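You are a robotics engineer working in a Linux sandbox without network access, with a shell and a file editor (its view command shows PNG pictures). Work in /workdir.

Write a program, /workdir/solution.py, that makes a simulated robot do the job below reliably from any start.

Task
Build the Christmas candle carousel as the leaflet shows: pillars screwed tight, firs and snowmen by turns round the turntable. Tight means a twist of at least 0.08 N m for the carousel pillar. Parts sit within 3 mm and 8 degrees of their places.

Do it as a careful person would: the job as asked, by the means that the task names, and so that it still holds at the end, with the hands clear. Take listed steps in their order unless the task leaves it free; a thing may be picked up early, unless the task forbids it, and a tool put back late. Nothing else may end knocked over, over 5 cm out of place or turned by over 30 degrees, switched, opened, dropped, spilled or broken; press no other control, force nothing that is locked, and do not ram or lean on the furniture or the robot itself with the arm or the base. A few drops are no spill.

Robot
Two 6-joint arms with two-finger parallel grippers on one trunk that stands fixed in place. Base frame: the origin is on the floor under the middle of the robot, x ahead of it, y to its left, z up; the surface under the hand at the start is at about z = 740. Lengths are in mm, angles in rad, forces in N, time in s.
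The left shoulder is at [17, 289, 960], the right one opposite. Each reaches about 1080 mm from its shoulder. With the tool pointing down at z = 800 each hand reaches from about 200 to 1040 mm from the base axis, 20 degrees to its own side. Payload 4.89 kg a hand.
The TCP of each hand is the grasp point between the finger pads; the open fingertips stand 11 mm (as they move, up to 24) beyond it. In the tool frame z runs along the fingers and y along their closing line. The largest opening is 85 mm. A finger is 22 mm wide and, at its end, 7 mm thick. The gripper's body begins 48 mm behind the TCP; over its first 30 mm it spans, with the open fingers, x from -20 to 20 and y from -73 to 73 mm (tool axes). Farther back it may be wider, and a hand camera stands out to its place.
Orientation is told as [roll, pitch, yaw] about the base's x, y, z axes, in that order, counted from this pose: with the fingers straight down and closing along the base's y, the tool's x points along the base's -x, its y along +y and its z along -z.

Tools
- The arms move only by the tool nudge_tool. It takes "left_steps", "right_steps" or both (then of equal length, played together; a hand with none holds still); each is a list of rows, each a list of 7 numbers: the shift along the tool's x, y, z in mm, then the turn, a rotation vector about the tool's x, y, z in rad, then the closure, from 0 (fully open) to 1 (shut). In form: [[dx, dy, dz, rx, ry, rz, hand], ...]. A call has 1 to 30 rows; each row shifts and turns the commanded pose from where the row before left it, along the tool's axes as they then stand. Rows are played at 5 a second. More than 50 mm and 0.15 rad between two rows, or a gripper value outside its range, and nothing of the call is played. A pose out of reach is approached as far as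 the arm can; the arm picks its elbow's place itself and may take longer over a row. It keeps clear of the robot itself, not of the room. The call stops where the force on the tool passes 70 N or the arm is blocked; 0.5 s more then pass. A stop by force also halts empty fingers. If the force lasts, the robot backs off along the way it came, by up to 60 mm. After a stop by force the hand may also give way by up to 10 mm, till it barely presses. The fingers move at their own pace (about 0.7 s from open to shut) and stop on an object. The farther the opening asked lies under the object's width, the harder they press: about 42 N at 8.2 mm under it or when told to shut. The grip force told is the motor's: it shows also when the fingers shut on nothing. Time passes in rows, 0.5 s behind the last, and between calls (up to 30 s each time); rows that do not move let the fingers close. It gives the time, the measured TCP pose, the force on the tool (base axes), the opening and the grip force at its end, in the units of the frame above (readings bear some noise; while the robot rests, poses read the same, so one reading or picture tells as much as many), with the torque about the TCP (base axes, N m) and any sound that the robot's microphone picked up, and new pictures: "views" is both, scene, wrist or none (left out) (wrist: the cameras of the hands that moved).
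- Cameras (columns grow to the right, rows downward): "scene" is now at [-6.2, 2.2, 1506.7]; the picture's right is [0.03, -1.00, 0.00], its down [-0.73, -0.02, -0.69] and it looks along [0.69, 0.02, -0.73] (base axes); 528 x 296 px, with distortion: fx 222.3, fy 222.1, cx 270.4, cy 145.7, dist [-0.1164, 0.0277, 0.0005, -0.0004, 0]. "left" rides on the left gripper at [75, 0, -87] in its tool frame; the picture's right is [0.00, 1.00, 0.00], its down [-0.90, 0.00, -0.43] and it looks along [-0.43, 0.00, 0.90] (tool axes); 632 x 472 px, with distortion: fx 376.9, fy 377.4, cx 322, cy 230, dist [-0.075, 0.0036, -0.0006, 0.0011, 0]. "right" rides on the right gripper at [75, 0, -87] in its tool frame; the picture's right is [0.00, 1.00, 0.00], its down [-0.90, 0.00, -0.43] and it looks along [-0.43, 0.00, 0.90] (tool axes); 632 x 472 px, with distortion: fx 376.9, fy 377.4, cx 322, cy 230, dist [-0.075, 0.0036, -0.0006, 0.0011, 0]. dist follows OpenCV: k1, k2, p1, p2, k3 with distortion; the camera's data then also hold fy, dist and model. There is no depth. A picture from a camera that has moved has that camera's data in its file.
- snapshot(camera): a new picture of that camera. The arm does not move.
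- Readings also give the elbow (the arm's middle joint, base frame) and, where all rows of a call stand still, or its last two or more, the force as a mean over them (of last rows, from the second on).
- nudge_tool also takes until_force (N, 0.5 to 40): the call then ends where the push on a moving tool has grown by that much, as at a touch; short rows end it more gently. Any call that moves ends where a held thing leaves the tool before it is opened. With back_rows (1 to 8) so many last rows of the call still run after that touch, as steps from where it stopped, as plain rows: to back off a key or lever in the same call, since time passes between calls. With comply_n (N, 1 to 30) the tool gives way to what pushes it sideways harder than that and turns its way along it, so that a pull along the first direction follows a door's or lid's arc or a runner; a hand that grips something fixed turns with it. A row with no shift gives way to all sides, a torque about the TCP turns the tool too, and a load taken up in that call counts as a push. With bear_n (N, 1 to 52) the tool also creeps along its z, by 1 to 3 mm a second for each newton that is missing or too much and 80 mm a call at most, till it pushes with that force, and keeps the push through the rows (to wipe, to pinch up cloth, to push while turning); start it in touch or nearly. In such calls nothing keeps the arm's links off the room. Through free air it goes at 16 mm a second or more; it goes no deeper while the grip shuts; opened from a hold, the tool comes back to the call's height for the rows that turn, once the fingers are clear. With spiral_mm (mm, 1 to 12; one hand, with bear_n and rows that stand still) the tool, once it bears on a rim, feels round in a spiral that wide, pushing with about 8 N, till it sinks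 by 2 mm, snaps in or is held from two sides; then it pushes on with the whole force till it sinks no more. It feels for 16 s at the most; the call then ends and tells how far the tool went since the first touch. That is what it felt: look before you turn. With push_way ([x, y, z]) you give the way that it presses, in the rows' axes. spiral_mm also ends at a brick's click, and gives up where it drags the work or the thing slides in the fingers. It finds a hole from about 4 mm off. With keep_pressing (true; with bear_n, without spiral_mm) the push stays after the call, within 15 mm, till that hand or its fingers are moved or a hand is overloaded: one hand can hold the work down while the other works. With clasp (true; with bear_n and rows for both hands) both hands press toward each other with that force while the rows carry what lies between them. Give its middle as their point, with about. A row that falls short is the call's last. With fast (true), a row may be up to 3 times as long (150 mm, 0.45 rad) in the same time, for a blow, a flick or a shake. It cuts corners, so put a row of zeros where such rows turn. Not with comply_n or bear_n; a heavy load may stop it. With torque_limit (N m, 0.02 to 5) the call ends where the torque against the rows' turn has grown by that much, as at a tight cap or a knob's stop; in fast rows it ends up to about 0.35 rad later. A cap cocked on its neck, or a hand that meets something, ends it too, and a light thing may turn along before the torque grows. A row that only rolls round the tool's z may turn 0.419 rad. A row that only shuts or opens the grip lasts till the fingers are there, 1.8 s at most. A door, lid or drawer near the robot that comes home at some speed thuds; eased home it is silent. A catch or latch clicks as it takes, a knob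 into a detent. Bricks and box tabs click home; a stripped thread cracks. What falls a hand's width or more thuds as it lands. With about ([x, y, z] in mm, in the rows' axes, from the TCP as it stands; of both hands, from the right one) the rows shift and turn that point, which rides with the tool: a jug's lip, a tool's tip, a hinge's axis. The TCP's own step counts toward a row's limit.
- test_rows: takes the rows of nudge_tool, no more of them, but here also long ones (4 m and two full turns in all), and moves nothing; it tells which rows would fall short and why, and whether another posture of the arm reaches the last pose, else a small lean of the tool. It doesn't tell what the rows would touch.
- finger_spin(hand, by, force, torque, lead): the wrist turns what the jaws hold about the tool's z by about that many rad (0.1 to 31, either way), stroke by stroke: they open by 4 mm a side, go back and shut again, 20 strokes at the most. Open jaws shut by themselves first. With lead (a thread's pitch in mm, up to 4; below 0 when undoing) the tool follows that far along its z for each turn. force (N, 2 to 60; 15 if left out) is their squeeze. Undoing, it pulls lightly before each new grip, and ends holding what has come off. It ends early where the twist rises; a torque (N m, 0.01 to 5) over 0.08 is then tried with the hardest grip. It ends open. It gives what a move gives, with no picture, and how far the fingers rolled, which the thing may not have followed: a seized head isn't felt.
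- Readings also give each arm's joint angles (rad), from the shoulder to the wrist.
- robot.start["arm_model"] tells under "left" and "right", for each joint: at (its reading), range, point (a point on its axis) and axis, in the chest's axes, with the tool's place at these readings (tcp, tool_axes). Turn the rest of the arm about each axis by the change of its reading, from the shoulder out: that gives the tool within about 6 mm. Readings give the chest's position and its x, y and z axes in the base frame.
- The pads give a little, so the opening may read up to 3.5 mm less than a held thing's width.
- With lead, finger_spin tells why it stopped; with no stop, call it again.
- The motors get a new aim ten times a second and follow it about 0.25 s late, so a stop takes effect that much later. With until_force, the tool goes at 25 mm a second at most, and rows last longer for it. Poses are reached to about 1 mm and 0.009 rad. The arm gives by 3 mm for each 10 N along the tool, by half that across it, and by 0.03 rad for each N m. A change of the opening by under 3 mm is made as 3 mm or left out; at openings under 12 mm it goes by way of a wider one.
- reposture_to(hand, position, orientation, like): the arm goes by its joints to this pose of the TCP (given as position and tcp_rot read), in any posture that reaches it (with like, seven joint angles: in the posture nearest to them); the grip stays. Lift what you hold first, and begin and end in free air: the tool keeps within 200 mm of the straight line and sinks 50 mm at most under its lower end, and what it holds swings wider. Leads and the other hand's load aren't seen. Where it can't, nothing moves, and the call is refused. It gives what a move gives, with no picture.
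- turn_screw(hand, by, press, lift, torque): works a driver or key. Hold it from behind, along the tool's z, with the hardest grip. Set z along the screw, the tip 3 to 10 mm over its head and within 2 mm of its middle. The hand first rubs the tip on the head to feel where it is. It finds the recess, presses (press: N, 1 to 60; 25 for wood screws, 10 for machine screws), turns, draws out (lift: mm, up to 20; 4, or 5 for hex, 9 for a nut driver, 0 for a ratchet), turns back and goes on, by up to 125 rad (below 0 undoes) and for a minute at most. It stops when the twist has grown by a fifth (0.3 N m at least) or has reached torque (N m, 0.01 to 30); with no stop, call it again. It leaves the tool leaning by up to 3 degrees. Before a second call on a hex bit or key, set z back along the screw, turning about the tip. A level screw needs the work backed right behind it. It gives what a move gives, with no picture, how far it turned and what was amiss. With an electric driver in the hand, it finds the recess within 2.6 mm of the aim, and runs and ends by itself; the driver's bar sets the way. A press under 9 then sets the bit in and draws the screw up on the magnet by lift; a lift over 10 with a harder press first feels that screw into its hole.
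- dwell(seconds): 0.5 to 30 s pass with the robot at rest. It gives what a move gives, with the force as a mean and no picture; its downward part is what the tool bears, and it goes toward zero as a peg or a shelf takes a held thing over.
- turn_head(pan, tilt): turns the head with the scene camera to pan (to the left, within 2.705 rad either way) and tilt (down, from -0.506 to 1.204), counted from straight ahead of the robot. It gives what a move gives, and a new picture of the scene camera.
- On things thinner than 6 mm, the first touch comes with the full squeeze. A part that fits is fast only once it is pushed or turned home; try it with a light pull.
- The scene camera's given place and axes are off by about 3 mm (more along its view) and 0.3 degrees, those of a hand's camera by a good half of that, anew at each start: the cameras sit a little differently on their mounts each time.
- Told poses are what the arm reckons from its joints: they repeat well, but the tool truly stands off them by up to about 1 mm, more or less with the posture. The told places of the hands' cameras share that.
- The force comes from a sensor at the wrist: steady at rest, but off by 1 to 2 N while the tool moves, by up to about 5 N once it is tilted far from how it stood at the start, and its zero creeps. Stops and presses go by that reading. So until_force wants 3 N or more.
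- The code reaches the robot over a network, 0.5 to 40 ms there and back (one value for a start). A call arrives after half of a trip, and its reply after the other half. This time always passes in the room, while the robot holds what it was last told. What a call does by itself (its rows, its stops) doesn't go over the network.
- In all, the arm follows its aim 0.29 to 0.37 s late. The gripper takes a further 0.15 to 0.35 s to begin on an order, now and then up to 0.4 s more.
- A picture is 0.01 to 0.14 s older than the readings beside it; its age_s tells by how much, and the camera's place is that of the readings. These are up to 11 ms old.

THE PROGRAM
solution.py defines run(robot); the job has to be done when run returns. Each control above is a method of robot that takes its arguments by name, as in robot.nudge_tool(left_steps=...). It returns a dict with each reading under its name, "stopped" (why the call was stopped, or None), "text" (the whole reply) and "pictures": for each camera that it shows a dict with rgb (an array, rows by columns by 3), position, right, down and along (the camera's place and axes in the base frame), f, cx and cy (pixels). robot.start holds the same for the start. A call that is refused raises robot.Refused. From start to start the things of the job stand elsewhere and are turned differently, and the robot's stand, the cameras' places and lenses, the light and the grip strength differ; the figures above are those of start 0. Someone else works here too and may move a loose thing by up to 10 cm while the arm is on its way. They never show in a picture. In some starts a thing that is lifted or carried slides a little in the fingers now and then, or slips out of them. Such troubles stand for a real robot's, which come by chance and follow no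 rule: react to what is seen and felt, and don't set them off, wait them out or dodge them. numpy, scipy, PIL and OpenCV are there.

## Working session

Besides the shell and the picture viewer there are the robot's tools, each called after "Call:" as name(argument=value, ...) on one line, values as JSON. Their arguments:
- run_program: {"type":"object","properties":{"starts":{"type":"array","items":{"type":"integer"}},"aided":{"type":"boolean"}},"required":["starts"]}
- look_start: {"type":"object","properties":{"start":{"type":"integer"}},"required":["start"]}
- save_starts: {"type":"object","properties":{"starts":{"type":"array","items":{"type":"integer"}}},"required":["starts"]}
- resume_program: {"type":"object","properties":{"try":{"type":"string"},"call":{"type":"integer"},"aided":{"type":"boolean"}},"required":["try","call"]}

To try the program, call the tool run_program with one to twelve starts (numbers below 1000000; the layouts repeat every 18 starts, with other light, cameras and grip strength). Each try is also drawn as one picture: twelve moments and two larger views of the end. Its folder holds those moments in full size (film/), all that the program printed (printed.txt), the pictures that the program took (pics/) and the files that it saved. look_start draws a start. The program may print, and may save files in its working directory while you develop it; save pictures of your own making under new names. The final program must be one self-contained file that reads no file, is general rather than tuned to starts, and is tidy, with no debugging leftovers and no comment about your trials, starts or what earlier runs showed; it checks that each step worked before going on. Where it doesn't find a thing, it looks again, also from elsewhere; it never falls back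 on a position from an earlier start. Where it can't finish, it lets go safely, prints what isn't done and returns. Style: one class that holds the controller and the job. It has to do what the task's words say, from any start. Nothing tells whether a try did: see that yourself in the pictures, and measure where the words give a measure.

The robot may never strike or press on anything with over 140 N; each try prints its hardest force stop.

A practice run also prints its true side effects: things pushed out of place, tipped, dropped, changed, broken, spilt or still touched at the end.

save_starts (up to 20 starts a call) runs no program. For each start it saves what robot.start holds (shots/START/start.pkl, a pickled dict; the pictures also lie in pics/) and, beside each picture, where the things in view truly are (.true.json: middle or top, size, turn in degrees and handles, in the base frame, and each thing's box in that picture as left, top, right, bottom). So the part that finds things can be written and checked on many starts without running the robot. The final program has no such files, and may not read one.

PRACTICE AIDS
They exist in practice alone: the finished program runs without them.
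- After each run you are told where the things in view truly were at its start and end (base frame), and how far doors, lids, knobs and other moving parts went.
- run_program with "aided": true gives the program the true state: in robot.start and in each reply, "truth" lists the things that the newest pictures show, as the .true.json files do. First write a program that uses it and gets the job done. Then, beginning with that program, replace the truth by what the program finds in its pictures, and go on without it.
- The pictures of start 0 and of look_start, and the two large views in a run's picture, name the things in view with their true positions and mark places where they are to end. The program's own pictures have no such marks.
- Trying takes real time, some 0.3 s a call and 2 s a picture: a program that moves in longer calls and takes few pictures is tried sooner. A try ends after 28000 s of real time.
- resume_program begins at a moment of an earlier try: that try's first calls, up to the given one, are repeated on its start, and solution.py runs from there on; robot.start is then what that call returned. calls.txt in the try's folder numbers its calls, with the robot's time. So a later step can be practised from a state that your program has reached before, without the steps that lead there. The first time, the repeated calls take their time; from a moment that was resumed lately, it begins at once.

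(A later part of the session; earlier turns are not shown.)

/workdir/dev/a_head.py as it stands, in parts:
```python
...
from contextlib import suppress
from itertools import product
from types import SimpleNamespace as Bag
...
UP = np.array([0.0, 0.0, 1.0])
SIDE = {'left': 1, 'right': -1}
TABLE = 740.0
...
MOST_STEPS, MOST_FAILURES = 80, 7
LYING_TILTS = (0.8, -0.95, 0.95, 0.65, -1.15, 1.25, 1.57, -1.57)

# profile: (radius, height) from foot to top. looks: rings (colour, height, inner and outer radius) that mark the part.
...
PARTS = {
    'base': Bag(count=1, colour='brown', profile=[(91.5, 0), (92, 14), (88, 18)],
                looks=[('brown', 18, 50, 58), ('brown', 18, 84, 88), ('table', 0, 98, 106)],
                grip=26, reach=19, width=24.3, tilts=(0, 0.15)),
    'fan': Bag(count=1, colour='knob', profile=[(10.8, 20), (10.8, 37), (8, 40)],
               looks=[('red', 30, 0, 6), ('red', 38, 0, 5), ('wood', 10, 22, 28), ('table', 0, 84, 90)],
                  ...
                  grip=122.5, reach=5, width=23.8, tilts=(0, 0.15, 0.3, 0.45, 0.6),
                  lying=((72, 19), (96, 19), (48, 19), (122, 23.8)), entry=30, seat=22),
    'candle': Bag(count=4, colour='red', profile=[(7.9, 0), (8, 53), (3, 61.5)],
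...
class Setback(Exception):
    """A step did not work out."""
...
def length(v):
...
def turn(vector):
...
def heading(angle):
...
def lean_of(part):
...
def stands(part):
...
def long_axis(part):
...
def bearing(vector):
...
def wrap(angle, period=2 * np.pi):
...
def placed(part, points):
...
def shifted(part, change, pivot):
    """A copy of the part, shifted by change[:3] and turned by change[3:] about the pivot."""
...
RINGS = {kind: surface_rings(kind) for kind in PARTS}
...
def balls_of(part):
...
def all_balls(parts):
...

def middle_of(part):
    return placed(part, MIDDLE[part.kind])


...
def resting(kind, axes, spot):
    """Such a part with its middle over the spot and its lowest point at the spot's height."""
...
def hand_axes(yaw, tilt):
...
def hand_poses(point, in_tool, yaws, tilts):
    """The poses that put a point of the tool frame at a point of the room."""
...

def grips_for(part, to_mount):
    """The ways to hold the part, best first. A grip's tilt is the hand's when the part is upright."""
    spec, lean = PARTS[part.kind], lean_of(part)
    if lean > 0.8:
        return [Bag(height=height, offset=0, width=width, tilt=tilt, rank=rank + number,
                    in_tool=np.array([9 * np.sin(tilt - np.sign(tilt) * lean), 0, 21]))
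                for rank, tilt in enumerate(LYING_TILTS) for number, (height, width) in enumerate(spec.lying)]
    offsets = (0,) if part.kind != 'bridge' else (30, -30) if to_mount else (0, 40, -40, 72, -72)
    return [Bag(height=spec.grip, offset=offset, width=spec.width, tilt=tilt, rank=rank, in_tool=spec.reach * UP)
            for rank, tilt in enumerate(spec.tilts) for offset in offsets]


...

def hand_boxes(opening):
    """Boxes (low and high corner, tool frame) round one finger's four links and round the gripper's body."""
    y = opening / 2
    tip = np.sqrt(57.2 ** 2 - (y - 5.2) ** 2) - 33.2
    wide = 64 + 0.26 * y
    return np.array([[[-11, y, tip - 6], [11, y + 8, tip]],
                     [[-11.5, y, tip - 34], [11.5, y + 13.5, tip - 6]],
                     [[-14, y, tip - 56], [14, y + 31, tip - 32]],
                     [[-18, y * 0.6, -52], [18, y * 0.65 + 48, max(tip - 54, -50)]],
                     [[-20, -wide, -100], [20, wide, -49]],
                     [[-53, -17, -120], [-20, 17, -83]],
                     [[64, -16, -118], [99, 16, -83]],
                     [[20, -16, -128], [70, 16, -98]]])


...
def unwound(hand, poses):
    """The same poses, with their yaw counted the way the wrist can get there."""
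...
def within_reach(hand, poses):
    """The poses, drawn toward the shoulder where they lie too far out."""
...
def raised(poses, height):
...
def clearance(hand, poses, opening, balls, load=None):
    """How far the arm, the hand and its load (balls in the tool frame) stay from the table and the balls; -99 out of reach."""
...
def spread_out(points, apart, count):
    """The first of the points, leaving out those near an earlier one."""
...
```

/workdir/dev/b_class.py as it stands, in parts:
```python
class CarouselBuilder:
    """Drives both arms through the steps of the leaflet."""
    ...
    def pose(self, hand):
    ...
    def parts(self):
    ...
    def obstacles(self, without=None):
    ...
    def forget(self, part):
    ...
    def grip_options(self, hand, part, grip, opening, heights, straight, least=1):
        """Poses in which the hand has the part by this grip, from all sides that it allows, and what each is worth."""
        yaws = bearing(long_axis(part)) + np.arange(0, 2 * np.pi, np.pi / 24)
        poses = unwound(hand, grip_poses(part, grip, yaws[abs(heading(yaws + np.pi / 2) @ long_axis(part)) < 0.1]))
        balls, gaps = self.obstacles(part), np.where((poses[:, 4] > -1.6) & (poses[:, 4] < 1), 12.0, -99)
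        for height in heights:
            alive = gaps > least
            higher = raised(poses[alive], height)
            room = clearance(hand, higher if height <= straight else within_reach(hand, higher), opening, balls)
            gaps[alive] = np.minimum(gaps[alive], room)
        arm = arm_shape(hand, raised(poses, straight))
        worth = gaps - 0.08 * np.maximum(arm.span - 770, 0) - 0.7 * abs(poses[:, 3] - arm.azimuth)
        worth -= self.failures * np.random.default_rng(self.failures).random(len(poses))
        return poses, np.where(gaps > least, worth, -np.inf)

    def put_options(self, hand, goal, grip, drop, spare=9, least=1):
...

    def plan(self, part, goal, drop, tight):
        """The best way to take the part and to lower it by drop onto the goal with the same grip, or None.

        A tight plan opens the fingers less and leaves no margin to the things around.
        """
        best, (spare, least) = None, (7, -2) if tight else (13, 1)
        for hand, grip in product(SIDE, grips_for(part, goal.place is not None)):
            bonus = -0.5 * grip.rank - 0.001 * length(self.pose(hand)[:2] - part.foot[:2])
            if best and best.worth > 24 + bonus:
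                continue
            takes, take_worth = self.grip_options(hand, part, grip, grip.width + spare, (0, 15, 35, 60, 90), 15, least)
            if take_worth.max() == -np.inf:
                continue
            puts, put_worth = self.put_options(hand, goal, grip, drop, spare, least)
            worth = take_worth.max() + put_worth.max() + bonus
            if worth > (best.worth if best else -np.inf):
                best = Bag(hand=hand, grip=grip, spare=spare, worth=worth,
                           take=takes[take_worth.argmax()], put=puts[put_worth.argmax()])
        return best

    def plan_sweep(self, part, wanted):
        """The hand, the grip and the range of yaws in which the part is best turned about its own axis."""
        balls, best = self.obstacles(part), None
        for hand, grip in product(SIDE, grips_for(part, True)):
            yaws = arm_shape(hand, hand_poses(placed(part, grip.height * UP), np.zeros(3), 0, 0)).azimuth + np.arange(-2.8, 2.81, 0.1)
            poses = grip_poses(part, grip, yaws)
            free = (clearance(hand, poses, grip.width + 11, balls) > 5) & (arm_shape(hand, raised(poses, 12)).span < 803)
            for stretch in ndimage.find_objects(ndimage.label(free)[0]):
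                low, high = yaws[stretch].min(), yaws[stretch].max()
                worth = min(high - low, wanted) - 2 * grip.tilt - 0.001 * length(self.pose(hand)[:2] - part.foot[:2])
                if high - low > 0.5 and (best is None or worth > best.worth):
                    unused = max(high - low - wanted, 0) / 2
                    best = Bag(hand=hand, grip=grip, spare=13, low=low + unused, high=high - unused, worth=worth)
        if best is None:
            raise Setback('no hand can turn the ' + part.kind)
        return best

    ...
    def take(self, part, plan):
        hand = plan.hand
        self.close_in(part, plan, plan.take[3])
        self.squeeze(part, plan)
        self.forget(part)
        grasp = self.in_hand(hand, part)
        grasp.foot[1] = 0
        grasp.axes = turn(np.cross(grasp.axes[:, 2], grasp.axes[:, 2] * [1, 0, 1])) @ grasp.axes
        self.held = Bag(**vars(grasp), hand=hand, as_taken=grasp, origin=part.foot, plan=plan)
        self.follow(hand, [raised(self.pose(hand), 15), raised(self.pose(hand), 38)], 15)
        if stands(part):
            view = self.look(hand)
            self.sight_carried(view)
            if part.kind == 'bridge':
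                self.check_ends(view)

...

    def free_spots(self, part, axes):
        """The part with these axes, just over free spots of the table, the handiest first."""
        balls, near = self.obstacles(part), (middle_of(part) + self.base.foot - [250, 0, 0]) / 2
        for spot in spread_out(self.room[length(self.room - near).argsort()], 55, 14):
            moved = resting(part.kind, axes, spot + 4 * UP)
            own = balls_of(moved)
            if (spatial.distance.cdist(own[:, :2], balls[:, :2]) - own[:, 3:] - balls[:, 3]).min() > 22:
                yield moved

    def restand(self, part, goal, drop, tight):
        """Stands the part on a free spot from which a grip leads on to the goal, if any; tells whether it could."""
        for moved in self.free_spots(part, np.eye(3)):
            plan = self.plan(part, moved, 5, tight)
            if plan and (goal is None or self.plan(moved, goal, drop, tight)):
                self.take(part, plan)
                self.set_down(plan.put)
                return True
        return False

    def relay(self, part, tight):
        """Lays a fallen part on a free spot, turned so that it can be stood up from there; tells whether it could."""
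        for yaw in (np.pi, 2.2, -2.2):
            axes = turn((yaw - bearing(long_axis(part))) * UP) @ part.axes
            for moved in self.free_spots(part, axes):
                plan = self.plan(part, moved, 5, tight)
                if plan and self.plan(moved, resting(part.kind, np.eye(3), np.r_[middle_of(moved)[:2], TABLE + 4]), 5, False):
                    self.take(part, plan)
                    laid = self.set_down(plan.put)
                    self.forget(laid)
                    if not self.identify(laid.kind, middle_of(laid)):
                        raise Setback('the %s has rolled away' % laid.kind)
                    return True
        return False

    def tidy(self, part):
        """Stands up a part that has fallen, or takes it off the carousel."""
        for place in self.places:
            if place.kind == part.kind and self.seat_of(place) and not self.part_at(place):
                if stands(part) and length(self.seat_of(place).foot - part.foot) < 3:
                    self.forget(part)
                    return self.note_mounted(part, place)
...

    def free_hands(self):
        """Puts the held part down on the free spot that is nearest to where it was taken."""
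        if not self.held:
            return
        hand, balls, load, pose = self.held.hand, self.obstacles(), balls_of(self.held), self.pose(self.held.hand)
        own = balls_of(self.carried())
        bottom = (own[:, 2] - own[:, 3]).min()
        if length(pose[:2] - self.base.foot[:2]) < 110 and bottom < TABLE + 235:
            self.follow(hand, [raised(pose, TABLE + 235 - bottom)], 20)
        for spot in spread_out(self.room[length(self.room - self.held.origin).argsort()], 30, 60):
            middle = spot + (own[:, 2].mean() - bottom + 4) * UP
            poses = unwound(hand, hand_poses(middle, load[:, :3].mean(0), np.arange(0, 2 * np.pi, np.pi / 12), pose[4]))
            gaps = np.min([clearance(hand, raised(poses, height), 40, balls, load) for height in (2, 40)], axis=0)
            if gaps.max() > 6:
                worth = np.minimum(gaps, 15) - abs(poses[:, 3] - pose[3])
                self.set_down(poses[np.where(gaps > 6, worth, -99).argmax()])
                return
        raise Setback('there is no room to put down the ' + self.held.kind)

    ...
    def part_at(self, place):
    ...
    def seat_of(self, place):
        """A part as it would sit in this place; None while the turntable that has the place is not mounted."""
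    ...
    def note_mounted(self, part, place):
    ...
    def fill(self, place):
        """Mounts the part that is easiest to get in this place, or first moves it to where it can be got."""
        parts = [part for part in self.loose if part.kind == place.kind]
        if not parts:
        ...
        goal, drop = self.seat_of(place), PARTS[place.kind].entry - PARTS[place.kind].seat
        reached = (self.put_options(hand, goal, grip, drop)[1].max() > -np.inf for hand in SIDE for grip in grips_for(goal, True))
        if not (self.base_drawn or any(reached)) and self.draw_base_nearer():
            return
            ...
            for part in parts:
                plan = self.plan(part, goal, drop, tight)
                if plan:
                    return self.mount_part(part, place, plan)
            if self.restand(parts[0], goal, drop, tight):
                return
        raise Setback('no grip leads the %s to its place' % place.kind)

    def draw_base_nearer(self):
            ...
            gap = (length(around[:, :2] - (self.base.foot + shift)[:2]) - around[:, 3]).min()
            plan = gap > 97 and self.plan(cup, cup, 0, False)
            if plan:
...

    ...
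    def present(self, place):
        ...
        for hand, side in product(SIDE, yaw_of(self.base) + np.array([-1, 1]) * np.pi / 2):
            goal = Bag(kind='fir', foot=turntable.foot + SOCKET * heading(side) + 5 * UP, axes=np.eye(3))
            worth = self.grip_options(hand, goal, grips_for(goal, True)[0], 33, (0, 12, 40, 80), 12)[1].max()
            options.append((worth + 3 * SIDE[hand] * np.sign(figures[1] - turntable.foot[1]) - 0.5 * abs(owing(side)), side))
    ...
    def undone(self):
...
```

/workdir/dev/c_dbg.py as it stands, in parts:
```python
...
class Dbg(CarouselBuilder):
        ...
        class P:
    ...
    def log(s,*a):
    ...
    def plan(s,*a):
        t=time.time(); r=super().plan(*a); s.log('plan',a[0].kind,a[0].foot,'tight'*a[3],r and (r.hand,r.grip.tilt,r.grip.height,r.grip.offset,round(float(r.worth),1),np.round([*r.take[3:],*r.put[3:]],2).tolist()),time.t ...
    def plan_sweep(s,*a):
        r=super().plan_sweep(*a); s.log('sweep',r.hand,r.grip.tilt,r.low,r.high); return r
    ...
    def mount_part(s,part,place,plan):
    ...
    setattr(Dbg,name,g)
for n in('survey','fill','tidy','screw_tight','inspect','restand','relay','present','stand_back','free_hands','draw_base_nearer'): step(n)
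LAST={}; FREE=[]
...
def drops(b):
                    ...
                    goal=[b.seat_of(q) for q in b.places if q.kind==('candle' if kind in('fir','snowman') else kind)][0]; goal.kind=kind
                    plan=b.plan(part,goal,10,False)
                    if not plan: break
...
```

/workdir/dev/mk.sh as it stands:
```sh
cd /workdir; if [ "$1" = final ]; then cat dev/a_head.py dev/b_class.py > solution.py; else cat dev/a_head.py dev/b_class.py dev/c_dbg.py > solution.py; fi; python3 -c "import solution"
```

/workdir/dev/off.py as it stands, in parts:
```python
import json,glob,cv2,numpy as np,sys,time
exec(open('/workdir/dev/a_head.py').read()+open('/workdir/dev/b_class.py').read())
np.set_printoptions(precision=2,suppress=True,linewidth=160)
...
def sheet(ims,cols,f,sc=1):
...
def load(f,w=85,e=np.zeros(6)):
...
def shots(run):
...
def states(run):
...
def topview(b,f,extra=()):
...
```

```bash
cd /workdir; cat > dev/mc.py <<'E'
# offline coverage of tidy(): mc.py seed count
exec(open('/workdir/dev/off.py').read())
import copy,collections
seed,N=int(sys.argv[1]),int(sys.argv[2]); rng=np.random.default_rng(seed)
runs=sorted(glob.glob('/workdir/runs/018_start*'))+[f'/workdir/runs/019_start{s}' for s in (73,75,79,82,86)]
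cases=[]
for r in runs:
    run=r.split('/')[-1]; S=states(run); P=shots(run); table,room=pickle.load(open(r+'/room.pkl','rb')); seen=set()
    for n,p in P.items():
        a=S[n][0]
        if p['why']=='look' and 'line_up' in p['whys'] and a['held'] and a['held'].kind not in('fan','bridge'):
            key=(len(a['mounted']))
            if key not in seen: seen.add(key); cases.append((run,n,a,S[n][1],table,room))
def gap(p,balls):
    o=balls_of(p); return (spatial.distance.cdist(o[:,:3],balls[:,:3])-o[:,3:]-balls[:,3]).min()
class Sim(CarouselBuilder):
    def take(s,part,plan): s.forget(part); s.cur=(part,plan); s.log.append(('end' if getattr(plan.grip,'across',0) else '')+part.kind[:4]+('' if stands(part) else '~')+('T' if plan.spare<10 else ''))
    def set_down(s,pose):
        part,plan=s.cur; A=hand_axes(plan.take[3],plan.take[4]); B=hand_axes(pose[3],pose[4]); R=B@A.T
        q=Bag(kind=part.kind,foot=pose[:3]+R@(part.foot-plan.take[:3])-4*UP,axes=R@part.axes,place=None)
        if stands(q): q.foot[2]=TABLE
        s.loose.append(q); s.laid=q; return q
    def identify(s,kind,spot): s.loose.append(s.laid); return True
res=collections.Counter(); fails=[]; t0=time.time()
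for i in range(N):
    run,n,a,rd,table,room=cases[rng.integers(len(cases))]; a=copy.deepcopy(a)
    b=Sim(Bag(start=rd)); vars(b).update(a); b.table=table; b.log=[]; held=b.held; b.held=None; kind=held.kind; b.failures=0
    goal=b.seat_of(b.undone()[0]).foot; balls=b.obstacles(); tree=spatial.cKDTree(table[:,:2])
    own=np.vstack([balls]); d=spatial.cKDTree(own[:,:2]).query(table[:,:2])[0]; b.room=table[(d>52)&(table[:,0]>b.front+45)&(abs(table[:,1])<520)]
    for _ in range(200):
        f=rng.random(); xy=held.origin*(1-f)+goal*f+rng.normal(0,35,3); yaw=rng.uniform(0,2*np.pi)
        lean=np.pi/2+{'fir':.2,'turntable':.25}.get(kind,0); axes=turn(yaw*UP)@turn([0,lean,0])
        p=resting(kind,axes,np.r_[xy[:2],TABLE])
        if gap(p,balls)>0.5: break
    else: continue
    roll=heading(np.array(yaw+np.pi/2))*rng.choice([-1,1])
    for _ in range(int(rng.exponential({'fir':10,'turntable':5}.get(kind,35)))):
        q=Bag(kind=kind,foot=p.foot+roll,axes=axes,place=None)
        if gap(q,balls)<0.2: break
        p=q
    if tree.query(middle_of(p)[:2])[0]>6 or middle_of(p)[0]<b.front: res['off']+=1; continue
    b.loose.append(p); ok=False; start=copy.deepcopy(p); before=b.obstacles(p)
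    try:
        for k in range(6):
            lying=[q for q in b.loose if not stands(q)]
            if not lying: ok=True; break
            b.tidy(lying[0])
    except Setback as e: pass
    res[(kind,ok)]+=1; res['how '+' '.join(x[:3] if x.startswith('end') else 'lie' +x[5:] if '~' in x else 'nb'+x[4:] for x in b.log)]+=ok
    if not ok: fails.append((run,n,start,b.log)); print('FAIL',run,n,kind,middle_of(start).round(),'bearing',np.degrees(wrap(yaw)).round(),'gap',gap(start,before).round(),'to base',length(middle_of(start)[:2]-b.base.foot[:2]).round(),b.log,flush=True)
print(sorted((str(k),v) for k,v in res.items() if v),'%.0fs'%(time.time()-t0))
pickle.dump(fails,open(f'/tmp/fails{seed}.pkl','wb'))
E
export OMP_NUM_THREADS=1; (timeout 560 python3 dev/mc.py 1 60 > /tmp/mc1.txt 2>&1 &); timeout 560 python3 dev/mc.py 2 60 > /tmp/mc2.txt 2>&1; sleep 15; cat /tmp/mc1.txt /tmp/mc2.txt | cut -c1-400
```

```text
Traceback (most recent call last):
  File "/workdir/dev/mc.py", line 26, in <module>
    run,n,a,rd,table,room=cases[rng.integers(len(cases))]; a=copy.deepcopy(a)
                                ~~~~~~~~~~~~^^^^^^^^^^^^
  File "numpy/random/_generator.pyx", line 677, in numpy.random._generator.Generator.integers
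  File "numpy/random/_bounded_integers.pyx", line 1334, in numpy.random._bounded_integers._rand_int64
ValueError: high <= 0
Traceback (most recent call last):
  File "/workdir/dev/mc.py", line 26, in <module>
    run,n,a,rd,table,room=cases[rng.integers(len(cases))]; a=copy.deepcopy(a)
                                ~~~~~~~~~~~~^^^^^^^^^^^^
  File "numpy/random/_generator.pyx", line 677, in numpy.random._generator.Generator.integers
  File "numpy/random/_bounded_integers.pyx", line 1334, in numpy.random._bounded_integers._rand_int64
ValueError: high <= 0
```

```bash
cd /workdir; sed -i "s/p\['why'\]=='look' and 'line_up' in p\['whys'\]/'line_up' in p['whys']/" dev/mc.py; export OMP_NUM_THREADS=1; (timeout 560 python3 dev/mc.py 1 60 > /tmp/mc1.txt 2>&1 &); timeout 560 python3 dev/mc.py 2 60 > /tmp/mc2.txt 2>&1; sleep 15; cat /tmp/mc1.txt /tmp/mc2.txt | cut -c1-600
```

```text
FAIL 018_start66 236 snowman [ 672. -344.  751.] bearing 175.0 gap 1.0 to base 331.0 []
FAIL 019_start73 350 candle [828. -73. 748.] bearing -11.0 gap 1.0 to base 104.0 []
FAIL 019_start79 300 candle [ 514. -180.  748.] bearing 94.0 gap 0.0 to base 252.0 []
FAIL 018_start54 308 candle [611. -33. 748.] bearing 88.0 gap 1.0 to base 104.0 []
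FAIL 019_start86 186 turntable [ 896. -245.  766.] bearing -60.0 gap 22.0 to base 215.0 ['turn~', 'turn~', 'turn~', 'turn~', 'turn~', 'turn~']
FAIL 018_start62 44 pillar [1004.  110.  752.] bearing -67.0 gap 1.0 to base 205.0 []
FAIL 018_start58 420 finial [900. 208. 750.] bearing -96.0 gap 3.0 to base 235.0 []
FAIL 018_start62 272 snowman [ 845. -153.  751.] bearing -5.0 gap 1.0 to base 104.0 []
FAIL 019_start79 300 candle [527. -98. 748.] bearing 13.0 gap 0.0 to base 189.0 []
FAIL 019_start86 186 turntable [ 855. -164.  766.] bearing -159.0 gap 22.0 to base 126.0 ['turn~', 'turn~', 'turn~', 'turn~', 'turn~', 'turn~']
FAIL 018_start67 506 finial [715. 101. 750.] bearing -43.0 gap 10.0 to base 117.0 []
FAIL 019_start75 346 fir [827.  95. 750.] bearing -24.0 gap 21.0 to base 142.0 []
FAIL 019_start75 374 snowman [576. 142. 751.] bearing 76.0 gap 11.0 to base 113.0 []
FAIL 018_start58 369 candle [617.  27. 748.] bearing -56.0 gap 1.0 to base 104.0 []
FAIL 018_start69 43 pillar [977. 109. 752.] bearing -75.0 gap 16.0 to base 199.0 []
[("('candle', False)", 1), ("('candle', True)", 19), ("('finial', False)", 1), ("('finial', True)", 9), ("('fir', False)", 1), ("('fir', True)", 6), ("('pillar', False)", 1), ("('pillar', True)", 6), ("('snowman', False)", 1), ("('snowman', True)", 11), ("('turntable', False)", 1), ("('turntable', True)", 2), ('how lie', 35), ('how lie lie', 12), ('how lieT', 2), ('how lieT lie', 4), ('off', 1)] 95s
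```

```bash
cd /workdir; sleep 20; tail -1 /tmp/mc1.txt | cut -c1-600; python3 - <<'E'
a=open('dev/a_head.py').read(); b=open('dev/b_class.py').read(); c=open('dev/c_dbg.py').read()
def rep(s,x,y):
    assert s.count(x)==1,(s.count(x),x); return s.replace(x,y)
i=a.index("def grips_for("); j=a.index("def hand_boxes(")
a=a[:i]+'''def grips_for(part, goal):
    """The ways to hold the part on its way to the goal, best first. A grip's tilt is the hand's when the part is upright."""
    spec, lean = PARTS[part.kind], lean_of(part)

    def grip(height, width, tilt, in_tool, rank, offset=0, across=0):
        return Bag(height=height, width=width, tilt=tilt, in_tool=np.array(in_tool, float), rank=rank, offset=offset, across=across)

    if lean < 0.8:
        flat = part.kind == 'bridge'
        offsets = (0,) if not flat else (30, -30) if goal.place else (0, 40, -40, 72, -72)
        return [grip(spec.grip, spec.width, tilt, (spec.reach + flat * 11 * np.tan(abs(tilt))) * UP, rank, offset)
                for rank, tilt in enumerate(spec.tilts) for offset in offsets]
    grips = [grip(height, width, tilt, [9 * np.sin(tilt - np.sign(tilt) * lean), 0, 21], rank + number)
             for rank, tilt in enumerate(RAISING_TILTS if stands(goal) else SHIFTING_TILTS)
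             for number, (height, width) in enumerate(spec.lying)]
    size = RINGS[part.kind][..., 2].max()
    if not stands(goal) and size < 65 and abs(lean - np.pi / 2) < 0.25:
        depth = finger_tip(size) - 4 - size / 2 * abs(np.cos(lean))
        grips += [grip(size / 2, size, tilt, [9 * np.sin(tilt) + aside, 0, depth], 8 + rank + abs(aside), across=across)
                  for rank, tilt in enumerate((0, -0.3, 0.3, -0.6, 0.6)) for aside in (0, 5, -5) for across in (1, -1)]
    return grips


def grip_yaws(part, grip):
    """The headings from which a hand can take the part by this grip; a grip across takes a lying part by its ends."""
    axis = long_axis(part)
    if grip.across:
        return np.array([bearing(axis) + grip.across * np.pi / 2])
    yaws = bearing(axis) + np.arange(0, 2 * np.pi, np.pi / 24)
    return yaws[abs(heading(yaws + np.pi / 2) @ axis) < 0.1]


def grip_poses(part, grip, yaws):
    """The poses in which a hand has the part by this grip."""
    ahead = heading(np.atleast_1d(yaws))
    point = placed(part, grip.height * UP) - grip.offset * np.sign(ahead @ part.axes[:, :1]) * part.axes[:, 0]
    lean = 0 if grip.across else np.arctan2(ahead @ part.axes[:, 2], part.axes[2, 2])
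    return hand_poses(point, grip.in_tool, yaws, grip.tilt - lean)


def finger_tip(opening):
    return np.sqrt(57.2 ** 2 - (opening / 2 - 5.2) ** 2) - 33.2


'''+a[j:]
a=rep(a,"""    y = opening / 2
    tip = np.sqrt(57.2 ** 2 - (y - 5.2) ** 2) - 33.2
""","""    y, tip = opening / 2, finger_tip(opening)
""")
a=rep(a,"LYING_TILTS = (0.8, -0.95, 0.95, 0.65, -1.15, 1.25, 1.57, -1.57)\n","RAISING_TILTS = (0.8, -0.95, 0.95, 0.65, -1.15)\nSHIFTING_TILTS = (1.57, -1.57, 1.25, -1.25, 1.9, -1.9, 0.9, -0.9, 2.25, -2.25)\n")
a=rep(a,"lying=((72, 19), (96, 19), (48, 19), (122, 23.8))","lying=((72, 19), (96, 19), (48, 19), (122, 23.8), (10, 24.8))")
b=rep(b,"""        yaws = bearing(long_axis(part)) + np.arange(0, 2 * np.pi, np.pi / 24)
        poses = unwound(hand, grip_poses(part, grip, yaws[abs(heading(yaws + np.pi / 2) @ long_axis(part)) < 0.1]))
""","""        poses = unwound(hand, grip_poses(part, grip, grip_yaws(part, grip)))
""")
b=rep(b,"grips_for(part, goal.place is not None)","grips_for(part, goal)")
b=rep(b,"product(SIDE, grips_for(part, True))","product(SIDE, grips_for(part, part))")
b=rep(b,"for grip in grips_for(goal, True))","for grip in grips_for(goal, goal))")
b=rep(b,"grips_for(goal, True)[0]","grips_for(goal, goal)[0]")
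b=rep(b,"""SOCKET * heading(side) + 5 * UP, axes=np.eye(3))""","""SOCKET * heading(side) + 5 * UP, axes=np.eye(3), place=place)""")
b=rep(b,"""        grasp.foot[1] = 0
        grasp.axes = turn(np.cross(grasp.axes[:, 2], grasp.axes[:, 2] * [1, 0, 1])) @ grasp.axes
""","""        if not plan.grip.across:
            grasp.foot[1] = 0
            grasp.axes = turn(np.cross(grasp.axes[:, 2], grasp.axes[:, 2] * [1, 0, 1])) @ grasp.axes
""")
i=b.index("    def free_spots("); j=b.index("    def free_hands(")
b=b[:i]+'''    def free_spots(self, part, axes):
        """The part with these axes on free spots of the table, well away from fallen parts, the handiest first."""
        fallen = all_balls(other for other in self.loose if other is not part and not stands(other))
        balls = np.vstack([self.obstacles(part), fallen + [0, 0, 0, 60]])
        near = (middle_of(part) + self.base.foot - [250, 0, 0]) / 2
        spots = (resting(part.kind, axes, spot) for spot in spread_out(self.room[length(self.room - near).argsort()], 55, 40))
        return islice((moved for moved in spots if gap_to(moved, balls) > 22), 12)

    def plan_shift(self, part, moved, tight):
        return self.plan(part, Bag(**{**vars(moved), 'foot': moved.foot + 4 * UP}), 5, tight)

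    def restand(self, part, goal, drop, tight):
        """Stands the part on a free spot from which a grip leads on to the goal, if any; tells whether it could."""
        for moved in self.free_spots(part, np.eye(3)):
            plan = self.plan_shift(part, moved, tight)
            if plan and (goal is None or self.plan(moved, goal, drop, tight)):
                self.take(part, plan)
                self.set_down(plan.put)
                return True
        return False

    def relay(self, part, tight):
        """Lays a fallen part on a free spot, turned so that it can be stood up from there; tells whether it could."""
        for yaw in (np.pi, 2.2, -2.2, 1.5, -1.5):
            axes = turn((yaw - bearing(long_axis(part))) * UP) @ part.axes
            for moved in self.free_spots(part, axes):
                plan = self.plan_shift(part, moved, tight)
                if plan and self.plan_shift(moved, resting(part.kind, np.eye(3), np.r_[middle_of(moved)[:2], TABLE]), False):
                    self.take(part, plan)
                    laid = self.set_down(plan.put)
                    self.forget(laid)
                    if not self.identify(laid.kind, middle_of(laid)):
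                        raise Setback('the %s has rolled away' % laid.kind)
                    return True
        return False

    def make_room(self, part):
        """Moves the nearest standing part away from this one; tells whether there was one that could be moved."""
        gaps = [(gap_to(other, balls_of(part)), other) for other in self.loose if other is not part and stands(other)]
        return any(self.restand(other, None, 0, False) for gap, other in sorted(gaps, key=lambda pair: pair[0]) if gap < 45)

    def tidy(self, part):
        """Stands up a part that has fallen, or takes it off the carousel."""
        for place in self.places:
            if place.kind == part.kind and self.seat_of(place) and not self.part_at(place):
                if stands(part) and length(self.seat_of(place).foot - part.foot) < 3:
                    self.forget(part)
                    return self.note_mounted(part, place)
        for tight in (False, True):
            if self.restand(part, None, 0, tight) or not stands(part) and self.relay(part, tight) or self.make_room(part):
                return
        raise Setback('no grip picks up the fallen ' + part.kind)

'''+b[j:]
a=rep(a,"from itertools import product","from itertools import islice, product")
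a=rep(a,'''def middle_of(part):''','''def gap_to(part, balls):
    """How far the part is from the balls, seen from above."""
    own = balls_of(part)
    return (spatial.distance.cdist(own[:, :2], balls[:, :2]) - own[:, 3:] - balls[:, 3]).min()


def middle_of(part):''')
open('dev/a_head.py','w').write(a); open('dev/b_class.py','w').write(b); open('dev/c_dbg.py','w').write(c)
E
export OMP_NUM_THREADS=1; (timeout 500 python3 dev/mc.py 1 60 > /tmp/mc1.txt 2>&1 &); timeout 500 python3 dev/mc.py 2 60 > /tmp/mc2.txt 2>&1; sleep 25; cat /tmp/mc1.txt /tmp/mc2.txt | cut -c1-800
```

```text
[("('candle', False)", 4), ("('candle', True)", 14), ("('finial', False)", 1), ("('finial', True)", 11), ("('fir', True)", 7), ("('pillar', False)", 1), ("('pillar', True)", 7), ("('snowman', False)", 4), ("('snowman', True)", 7), ("('turntable', False)", 1), ("('turntable', True)", 3), ('how lie', 39), ('how lie lie', 7), ('how lieT', 3)] 114s
[("('candle', True)", 20), ("('finial', True)", 10), ("('fir', True)", 7), ("('pillar', True)", 7), ("('snowman', True)", 12), ("('turntable', True)", 3), ('how end lie', 7), ('how lie', 37), ('how lie lie', 14), ('how lieT', 1), ('off', 1)] 82s
```

```bash
cd /workdir; sleep 30; cat /tmp/mc1.txt | cut -c1-700; export OMP_NUM_THREADS=1; (timeout 520 python3 dev/mc.py 3 170 > /tmp/mc3.txt 2>&1 &); timeout 520 python3 dev/mc.py 4 170 > /tmp/mc4.txt 2>&1; sleep 5; cat /tmp/mc3.txt /tmp/mc4.txt | cut -c1-800
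```

```text
FAIL 018_start58 420 finial [900. 208. 750.] bearing -96.0 gap 3.0 to base 235.0 []
FAIL 018_start59 386 finial [830.  91. 750.] bearing -166.0 gap 5.0 to base 108.0 []
FAIL 019_start86 314 candle [ 960. -262.  748.] bearing -110.0 gap 1.0 to base 269.0 []
FAIL 018_start70 44 pillar [954.  18. 752.] bearing 88.0 gap 23.0 to base 147.0 ['fini']
FAIL 018_start67 430 candle [ 558. -164.  748.] bearing -104.0 gap 1.0 to base 344.0 []
FAIL 018_start71 424 finial [927. -20. 750.] bearing -78.0 gap 4.0 to base 111.0 []
FAIL 019_start79 206 fir [ 651. -100.  750.] bearing -51.0 gap 1.0 to base 111.0 []
```

```bash
cd /workdir; pkill -f dev/mc.py; python3 - <<'E'
a=open('dev/a_head.py').read(); b=open('dev/b_class.py').read(); c=open('dev/c_dbg.py').read()
def rep(s,x,y):
    assert s.count(x)==1,(s.count(x),x); return s.replace(x,y)
a=rep(a,'''def grips_for(part, goal):
    """The ways to hold the part on its way to the goal, best first. A grip's tilt is the hand's when the part is upright."""''','''def grips_for(part, purpose='mount'):
    """The ways to hold the part so as to mount, stand or lay it. A grip's tilt is the hand's when the part is upright."""''')
a=rep(a,"(30, -30) if goal.place else","(30, -30) if purpose == 'mount' else")
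a=rep(a,"RAISING_TILTS if stands(goal) else SHIFTING_TILTS","LAYING_TILTS if purpose == 'lay' else RAISING_TILTS")
a=rep(a,"SHIFTING_TILTS =","LAYING_TILTS =")
a=rep(a,"if not stands(goal) and size < 65","if purpose == 'lay' and size < 65")
i=b.index("    def plan(self"); j=b.index("    def plan_sweep(")
b=b[:i]+'''    def takes(self, part, purpose, tight):
        """The ways to take the part, best first. Tight ones open the fingers less and leave no margin to the things around."""
        options, (spare, least) = [], (7, -2) if tight else (13, 1)
        for hand, grip in product(SIDE, grips_for(part, purpose)):
            poses, worth = self.grip_options(hand, part, grip, grip.width + spare, (0, 15, 35, 60, 90), 15, least)
            worth -= 0.5 * grip.rank + 0.001 * length(self.pose(hand)[:2] - part.foot[:2])
            if worth.max() > -np.inf:
                options.append(Bag(hand=hand, grip=grip, spare=spare, least=least, take=poses[worth.argmax()], worth=worth.max()))
        return sorted(options, key=lambda option: -option.worth)

    def plan(self, takes, goal, drop):
        """The best of these ways to take a part, of those whose grip also lowers it by drop onto the goal; or None."""
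        best = None
        for take in takes:
            if best and best.worth > take.worth + 12:
                break
            puts, worth = self.put_options(take.hand, goal, take.grip, drop, take.spare, take.least)
            if take.worth + worth.max() > (best.worth if best else -np.inf):
                best = Bag(**{**vars(take), 'put': puts[worth.argmax()], 'worth': take.worth + worth.max()})
        return best

'''+b[j:]
b=rep(b,"grips_for(part, part)","grips_for(part)")
b=rep(b,"grips_for(goal, goal))","grips_for(goal))")
b=rep(b,"grips_for(goal, goal)[0]","grips_for(goal)[0]")
b=rep(b,"axes=np.eye(3), place=place)","axes=np.eye(3))")
i=b.index("    def plan_shift("); j=b.index("    def make_room(")
b=b[:i]+'''    def plan_shift(self, takes, moved):
        return self.plan(takes, shifted(moved, np.r_[4 * UP, 0, 0, 0], moved.foot), 5)

    def restand(self, part, tight, goal=None, drop=0):
        """Stands the part on a free spot from which a grip leads on to the goal, if any; tells whether it could."""
        takes = self.takes(part, 'stand', tight)
        for moved in self.free_spots(part, np.eye(3)) if takes else ():
            plan = self.plan_shift(takes, moved)
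            if plan and (goal is None or self.plan(self.takes(moved, 'mount', tight), goal, drop)):
                self.take(part, plan)
                self.set_down(plan.put)
                return True
        return False

    def relay(self, part, tight):
        """Lays a fallen part on a free spot, turned so that it can be stood up from there; tells whether it could."""
        takes = self.takes(part, 'lay', tight)
        for yaw in (np.pi, 2.2, -2.2, 1.5, -1.5) if takes else ():
            for moved in self.free_spots(part, turn((yaw - bearing(long_axis(part))) * UP) @ part.axes):
                plan = self.plan_shift(takes, moved)
                upright = resting(part.kind, np.eye(3), np.r_[middle_of(moved)[:2], TABLE])
                if plan and self.plan_shift(self.takes(moved, 'stand', False), upright):
                    self.take(part, plan)
                    laid = self.set_down(plan.put)
                    self.forget(laid)
                    if not self.identify(laid.kind, middle_of(laid)):
                        raise Setback('the %s has rolled away' % laid.kind)
                    return True
        return False

'''+b[j:]
b=rep(b,"self.restand(other, None, 0, False)","self.restand(other, False)")
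b=rep(b,"self.restand(part, None, 0, tight)","self.restand(part, tight)")
b=rep(b,"plan = self.plan(part, goal, drop, tight)\n                if plan:\n                    return self.mount_part(part, place, plan)\n            if self.restand(parts[0], goal, drop, tight):\n                return",
"plan = self.plan(self.takes(part, 'mount', tight), goal, drop)\n                if plan:\n                    return self.mount_part(part, place, plan)\n            if self.restand(parts[0], tight, goal, drop) or self.make_room(parts[0]):\n                return")
b=rep(b,"self.plan(cup, cup, 0, False)","self.plan(self.takes(cup, 'mount', False), cup, 0)")
c=rep(c,"s.log('plan',a[0].kind,a[0].foot,'tight'*a[3],r and (r.hand,r.grip.tilt,r.grip.height,r.grip.offset,","r and s.log('plan',a[1].kind,r.take[:3],'tight'*(r.spare<10),'across'*abs(r.grip.across),r and (r.hand,r.grip.tilt,r.grip.height,r.grip.offset,")
c=rep(c,"'free_hands','draw_base_nearer'","'free_hands','draw_base_nearer','make_room'")
c=rep(c,"plan=b.plan(part,goal,10,False)","plan=b.plan(b.takes(part,'mount',False),goal,10)")
open('dev/a_head.py','w').write(a); open('dev/b_class.py','w').write(b); open('dev/c_dbg.py','w').write(c)
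E
export OMP_NUM_THREADS=1; (timeout 540 python3 dev/mc.py 3 170 > /tmp/mc3.txt 2>&1 &); timeout 540 python3 dev/mc.py 4 170 > /tmp/mc4.txt 2>&1; sleep 30; cat /tmp/mc3.txt /tmp/mc4.txt | cut -c1-900
```

```text
FAIL 018_start59 386 finial [830.  91. 750.] bearing -166.0 gap 5.0 to base 108.0 []
FAIL 019_start86 314 candle [ 960. -262.  748.] bearing -110.0 gap 1.0 to base 269.0 []
FAIL 018_start70 44 pillar [954.  18. 752.] bearing 88.0 gap 23.0 to base 147.0 ['fini']
[("('candle', False)", 1), ("('candle', True)", 46), ("('finial', False)", 1), ("('finial', True)", 25), ("('fir', True)", 23), ("('pillar', False)", 1), ("('pillar', True)", 27), ("('snowman', True)", 29), ("('turntable', True)", 17), ('how end lie', 22), ('how lie', 105), ('how lie lie', 35), ('how lieT', 1), ('how nb end lie', 2), ('how nb lie lie', 1), ('how nb lieT', 1)] 101s
FAIL 018_start67 430 candle [ 558. -164.  748.] bearing -104.0 gap 1.0 to base 344.0 []
FAIL 018_start71 424 finial [927. -20. 750.] bearing -78.0 gap 4.0 to base 111.0 []
FAIL 019_start79 206 fir [ 651. -100.  750.] bearing -51.0 gap 1.0 to base 111.0 []
FAIL 019_start75 550 finial [755. 197. 750.] bearing -87.0 gap 1.0 to base 106.0 []
FAIL 018_start71 96 pillar [1017.  189.  752.] bearing 81.0 gap 37.0 to base 198.0 []
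FAIL 018_start55 154 turntable [ 939. -117.  766.] bearing -94.0 gap 1.0 to base 192.0 []
[("('candle', False)", 1), ("('candle', True)", 52), ("('finial', False)", 2), ("('finial', True)", 21), ("('fir', False)", 1), ("('fir', True)", 32), ("('pillar', False)", 1), ("('pillar', True)", 24), ("('snowman', True)", 20), ("('turntable', False)", 1), ("('turntable', True)", 14), ('how end lie', 17), ('how lie', 106), ('how lie end lie', 1), ('how lie lie', 30), ('how lieT', 1), ('how lieT lie', 2), ('how nb lie', 2), ('how nb lie lie', 2), ('how nb lieT', 1), ('how nb nb end lie', 1), ('off', 1)] 90s
```

```bash
cd /workdir; cat > dev/mcv.py <<'E'
exec(open('/workdir/dev/off.py').read())
ims=[]
for seed in sys.argv[1:]:
    for run,n,p,log in pickle.load(open(f'/tmp/fails{seed}.pkl','rb')):
        a,rd=states(run)[n]; b=CarouselBuilder(Bag(start=rd)); vars(b).update(a); b.held=None
        topview(b,'/tmp/tv.png',[(balls_of(p),(0,200,0))]); im=cv2.imread('/tmp/tv.png'); x,y,_=middle_of(p); r,c=int(1200-x),int(650-y)
        im=np.pad(im,((200,200),(200,200),(0,0)),constant_values=255)[r+60:r+340,c+60:c+340].copy(); cv2.putText(im,f'{run[-2:]} {p.kind} {x:.0f} {y:.0f}',(3,14),0,.5,(0,0,0)); ims.append(im)
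sheet(ims,5,'/workdir/dev/o.png',1.2)
E
python3 dev/mcv.py 3 4
```

```text
(no output)
```

View /workdir/dev/o.png

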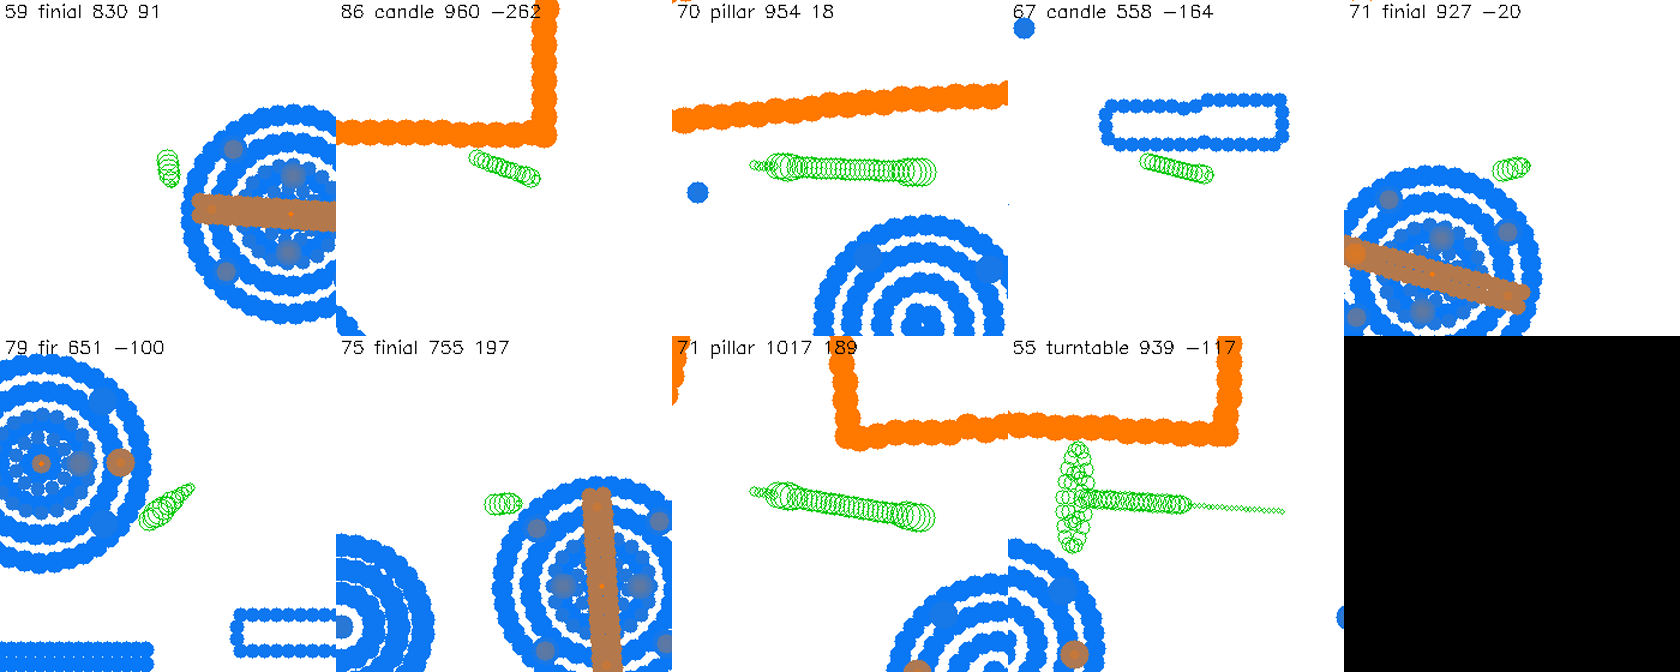

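```bash
cd /workdir; cat > /tmp/t4.py <<'E'
exec(open('/workdir/dev/off.py').read())
for seed in (3,4):
    for run,n,p,log in pickle.load(open(f'/tmp/fails{seed}.pkl','rb')):
        a,rd=states(run)[n]; b=CarouselBuilder(Bag(start=rd)); vars(b).update(a); b.held=None; b.loose.append(p)
        print(run,p.kind,[len(b.takes(p,u,t)) for u in('stand','lay') for t in(False,True)])
        R=[]
        for hand,g in product(SIDE,grips_for(p,'lay')):
            poses=unwound(hand,grip_poses(p,g,grip_yaws(p,g))); poses=poses[(poses[:,4]>-1.6)&(poses[:,4]<1)]
            for q in poses:
                gs=[clearance(hand,within_reach(hand,raised(q,h)) if h>15 else raised(q,h)[None],g.width+7,b.obstacles(p))[0] for h in (0,15,35,60,90)]
                R.append((min(gs),hand,g.across,g.tilt,g.height,g.in_tool.round().tolist(),np.round(gs).tolist()))
        for r in sorted(R,reverse=True)[:2]: print('    ',r[1:])
E
python3 /tmp/t4.py
```

```text
018_start59 finial [0, 0, 0, 0]
     ('left', 1, 0.6, np.float64(14.35), [0.0, 0.0, 19.0], [-3.0, 8.0, 11.0, 11.0, 11.0])
     ('left', -1, -0.6, np.float64(14.35), [-0.0, 0.0, 19.0], [-3.0, 8.0, 11.0, 11.0, 11.0])
019_start86 candle [0, 0, 0, 0]
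     ('right', 1, 0.3, np.float64(30.75), [-2.0, 0.0, 14.0], [-7.0, -6.0, -6.0, -6.0, -7.0])
     ('right', 1, 0.6, np.float64(30.75), [0.0, 0.0, 14.0], [-7.0, -7.0, -7.0, -4.0, -7.0])
018_start70 pillar [0, 0, 0, 0]
     ('right', 0, 2.25, 10, [6.0, 0.0, 21.0], [-13.0, -11.0, -11.0, -11.0, -11.0])
     ('right', 0, -2.25, 10, [-6.0, 0.0, 21.0], [-13.0, -11.0, -11.0, -11.0, -11.0])
018_start67 candle [0, 0, 0, 0]
     ('left', -1, 0.6, np.float64(30.75), [10.0, 0.0, 14.0], [-3.0, 7.0, 24.0, 48.0, 60.0])
     ('right', 1, -0.6, np.float64(30.75), [-10.0, 0.0, 14.0], [-3.0, 7.0, 24.0, 48.0, 60.0])
018_start71 finial [0, 0, 0, 0]
     ('left', -1, -0.3, np.float64(14.35), [-3.0, 0.0, 19.0], [-6.0, 2.0, 5.0, 10.0, 17.0])
     ('right', 1, 0.3, np.float64(14.35), [8.0, 0.0, 19.0], [-3.0, -6.0, -8.0, -8.0, 9.0])
019_start79 fir [0, 0, 0, 0]
     ('right', 0, -0.9, 19, [7.0, 0.0, 21.0], [-4.0, 2.0, 2.0, 2.0, -1.0])
     ('right', 0, 0.9, 19, [-7.0, 0.0, 21.0], [-4.0, 2.0, 2.0, 2.0, -1.0])
019_start75 finial [0, 0, 0, 0]
     ('left', 0, -2.25, 12, [-6.0, 0.0, 21.0], [-2.0, 6.0, 6.0, 7.0, 28.0])
     ('left', 0, 2.25, 12, [6.0, 0.0, 21.0], [-2.0, 6.0, 6.0, 7.0, 28.0])
018_start71 pillar [0, 0, 0, 0]
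     ('right', 0, 2.25, 122, [6.0, 0.0, 21.0], [-99.0, -99.0, -26.0, -16.0, -8.0])
     ('right', 0, 2.25, 96, [6.0, 0.0, 21.0], [-99.0, -99.0, -12.0, -12.0, -11.0])
018_start55 turntable [0, 0, 0, 0]
     ('right', 0, 1.57, 80, [-2.0, 0.0, 21.0], [-11.0, -11.0, -11.0, -11.0, -11.0])
     ('right', 0, 1.25, 80, [-5.0, 0.0, 21.0], [-11.0, -11.0, -11.0, -11.0, -11.0])
```

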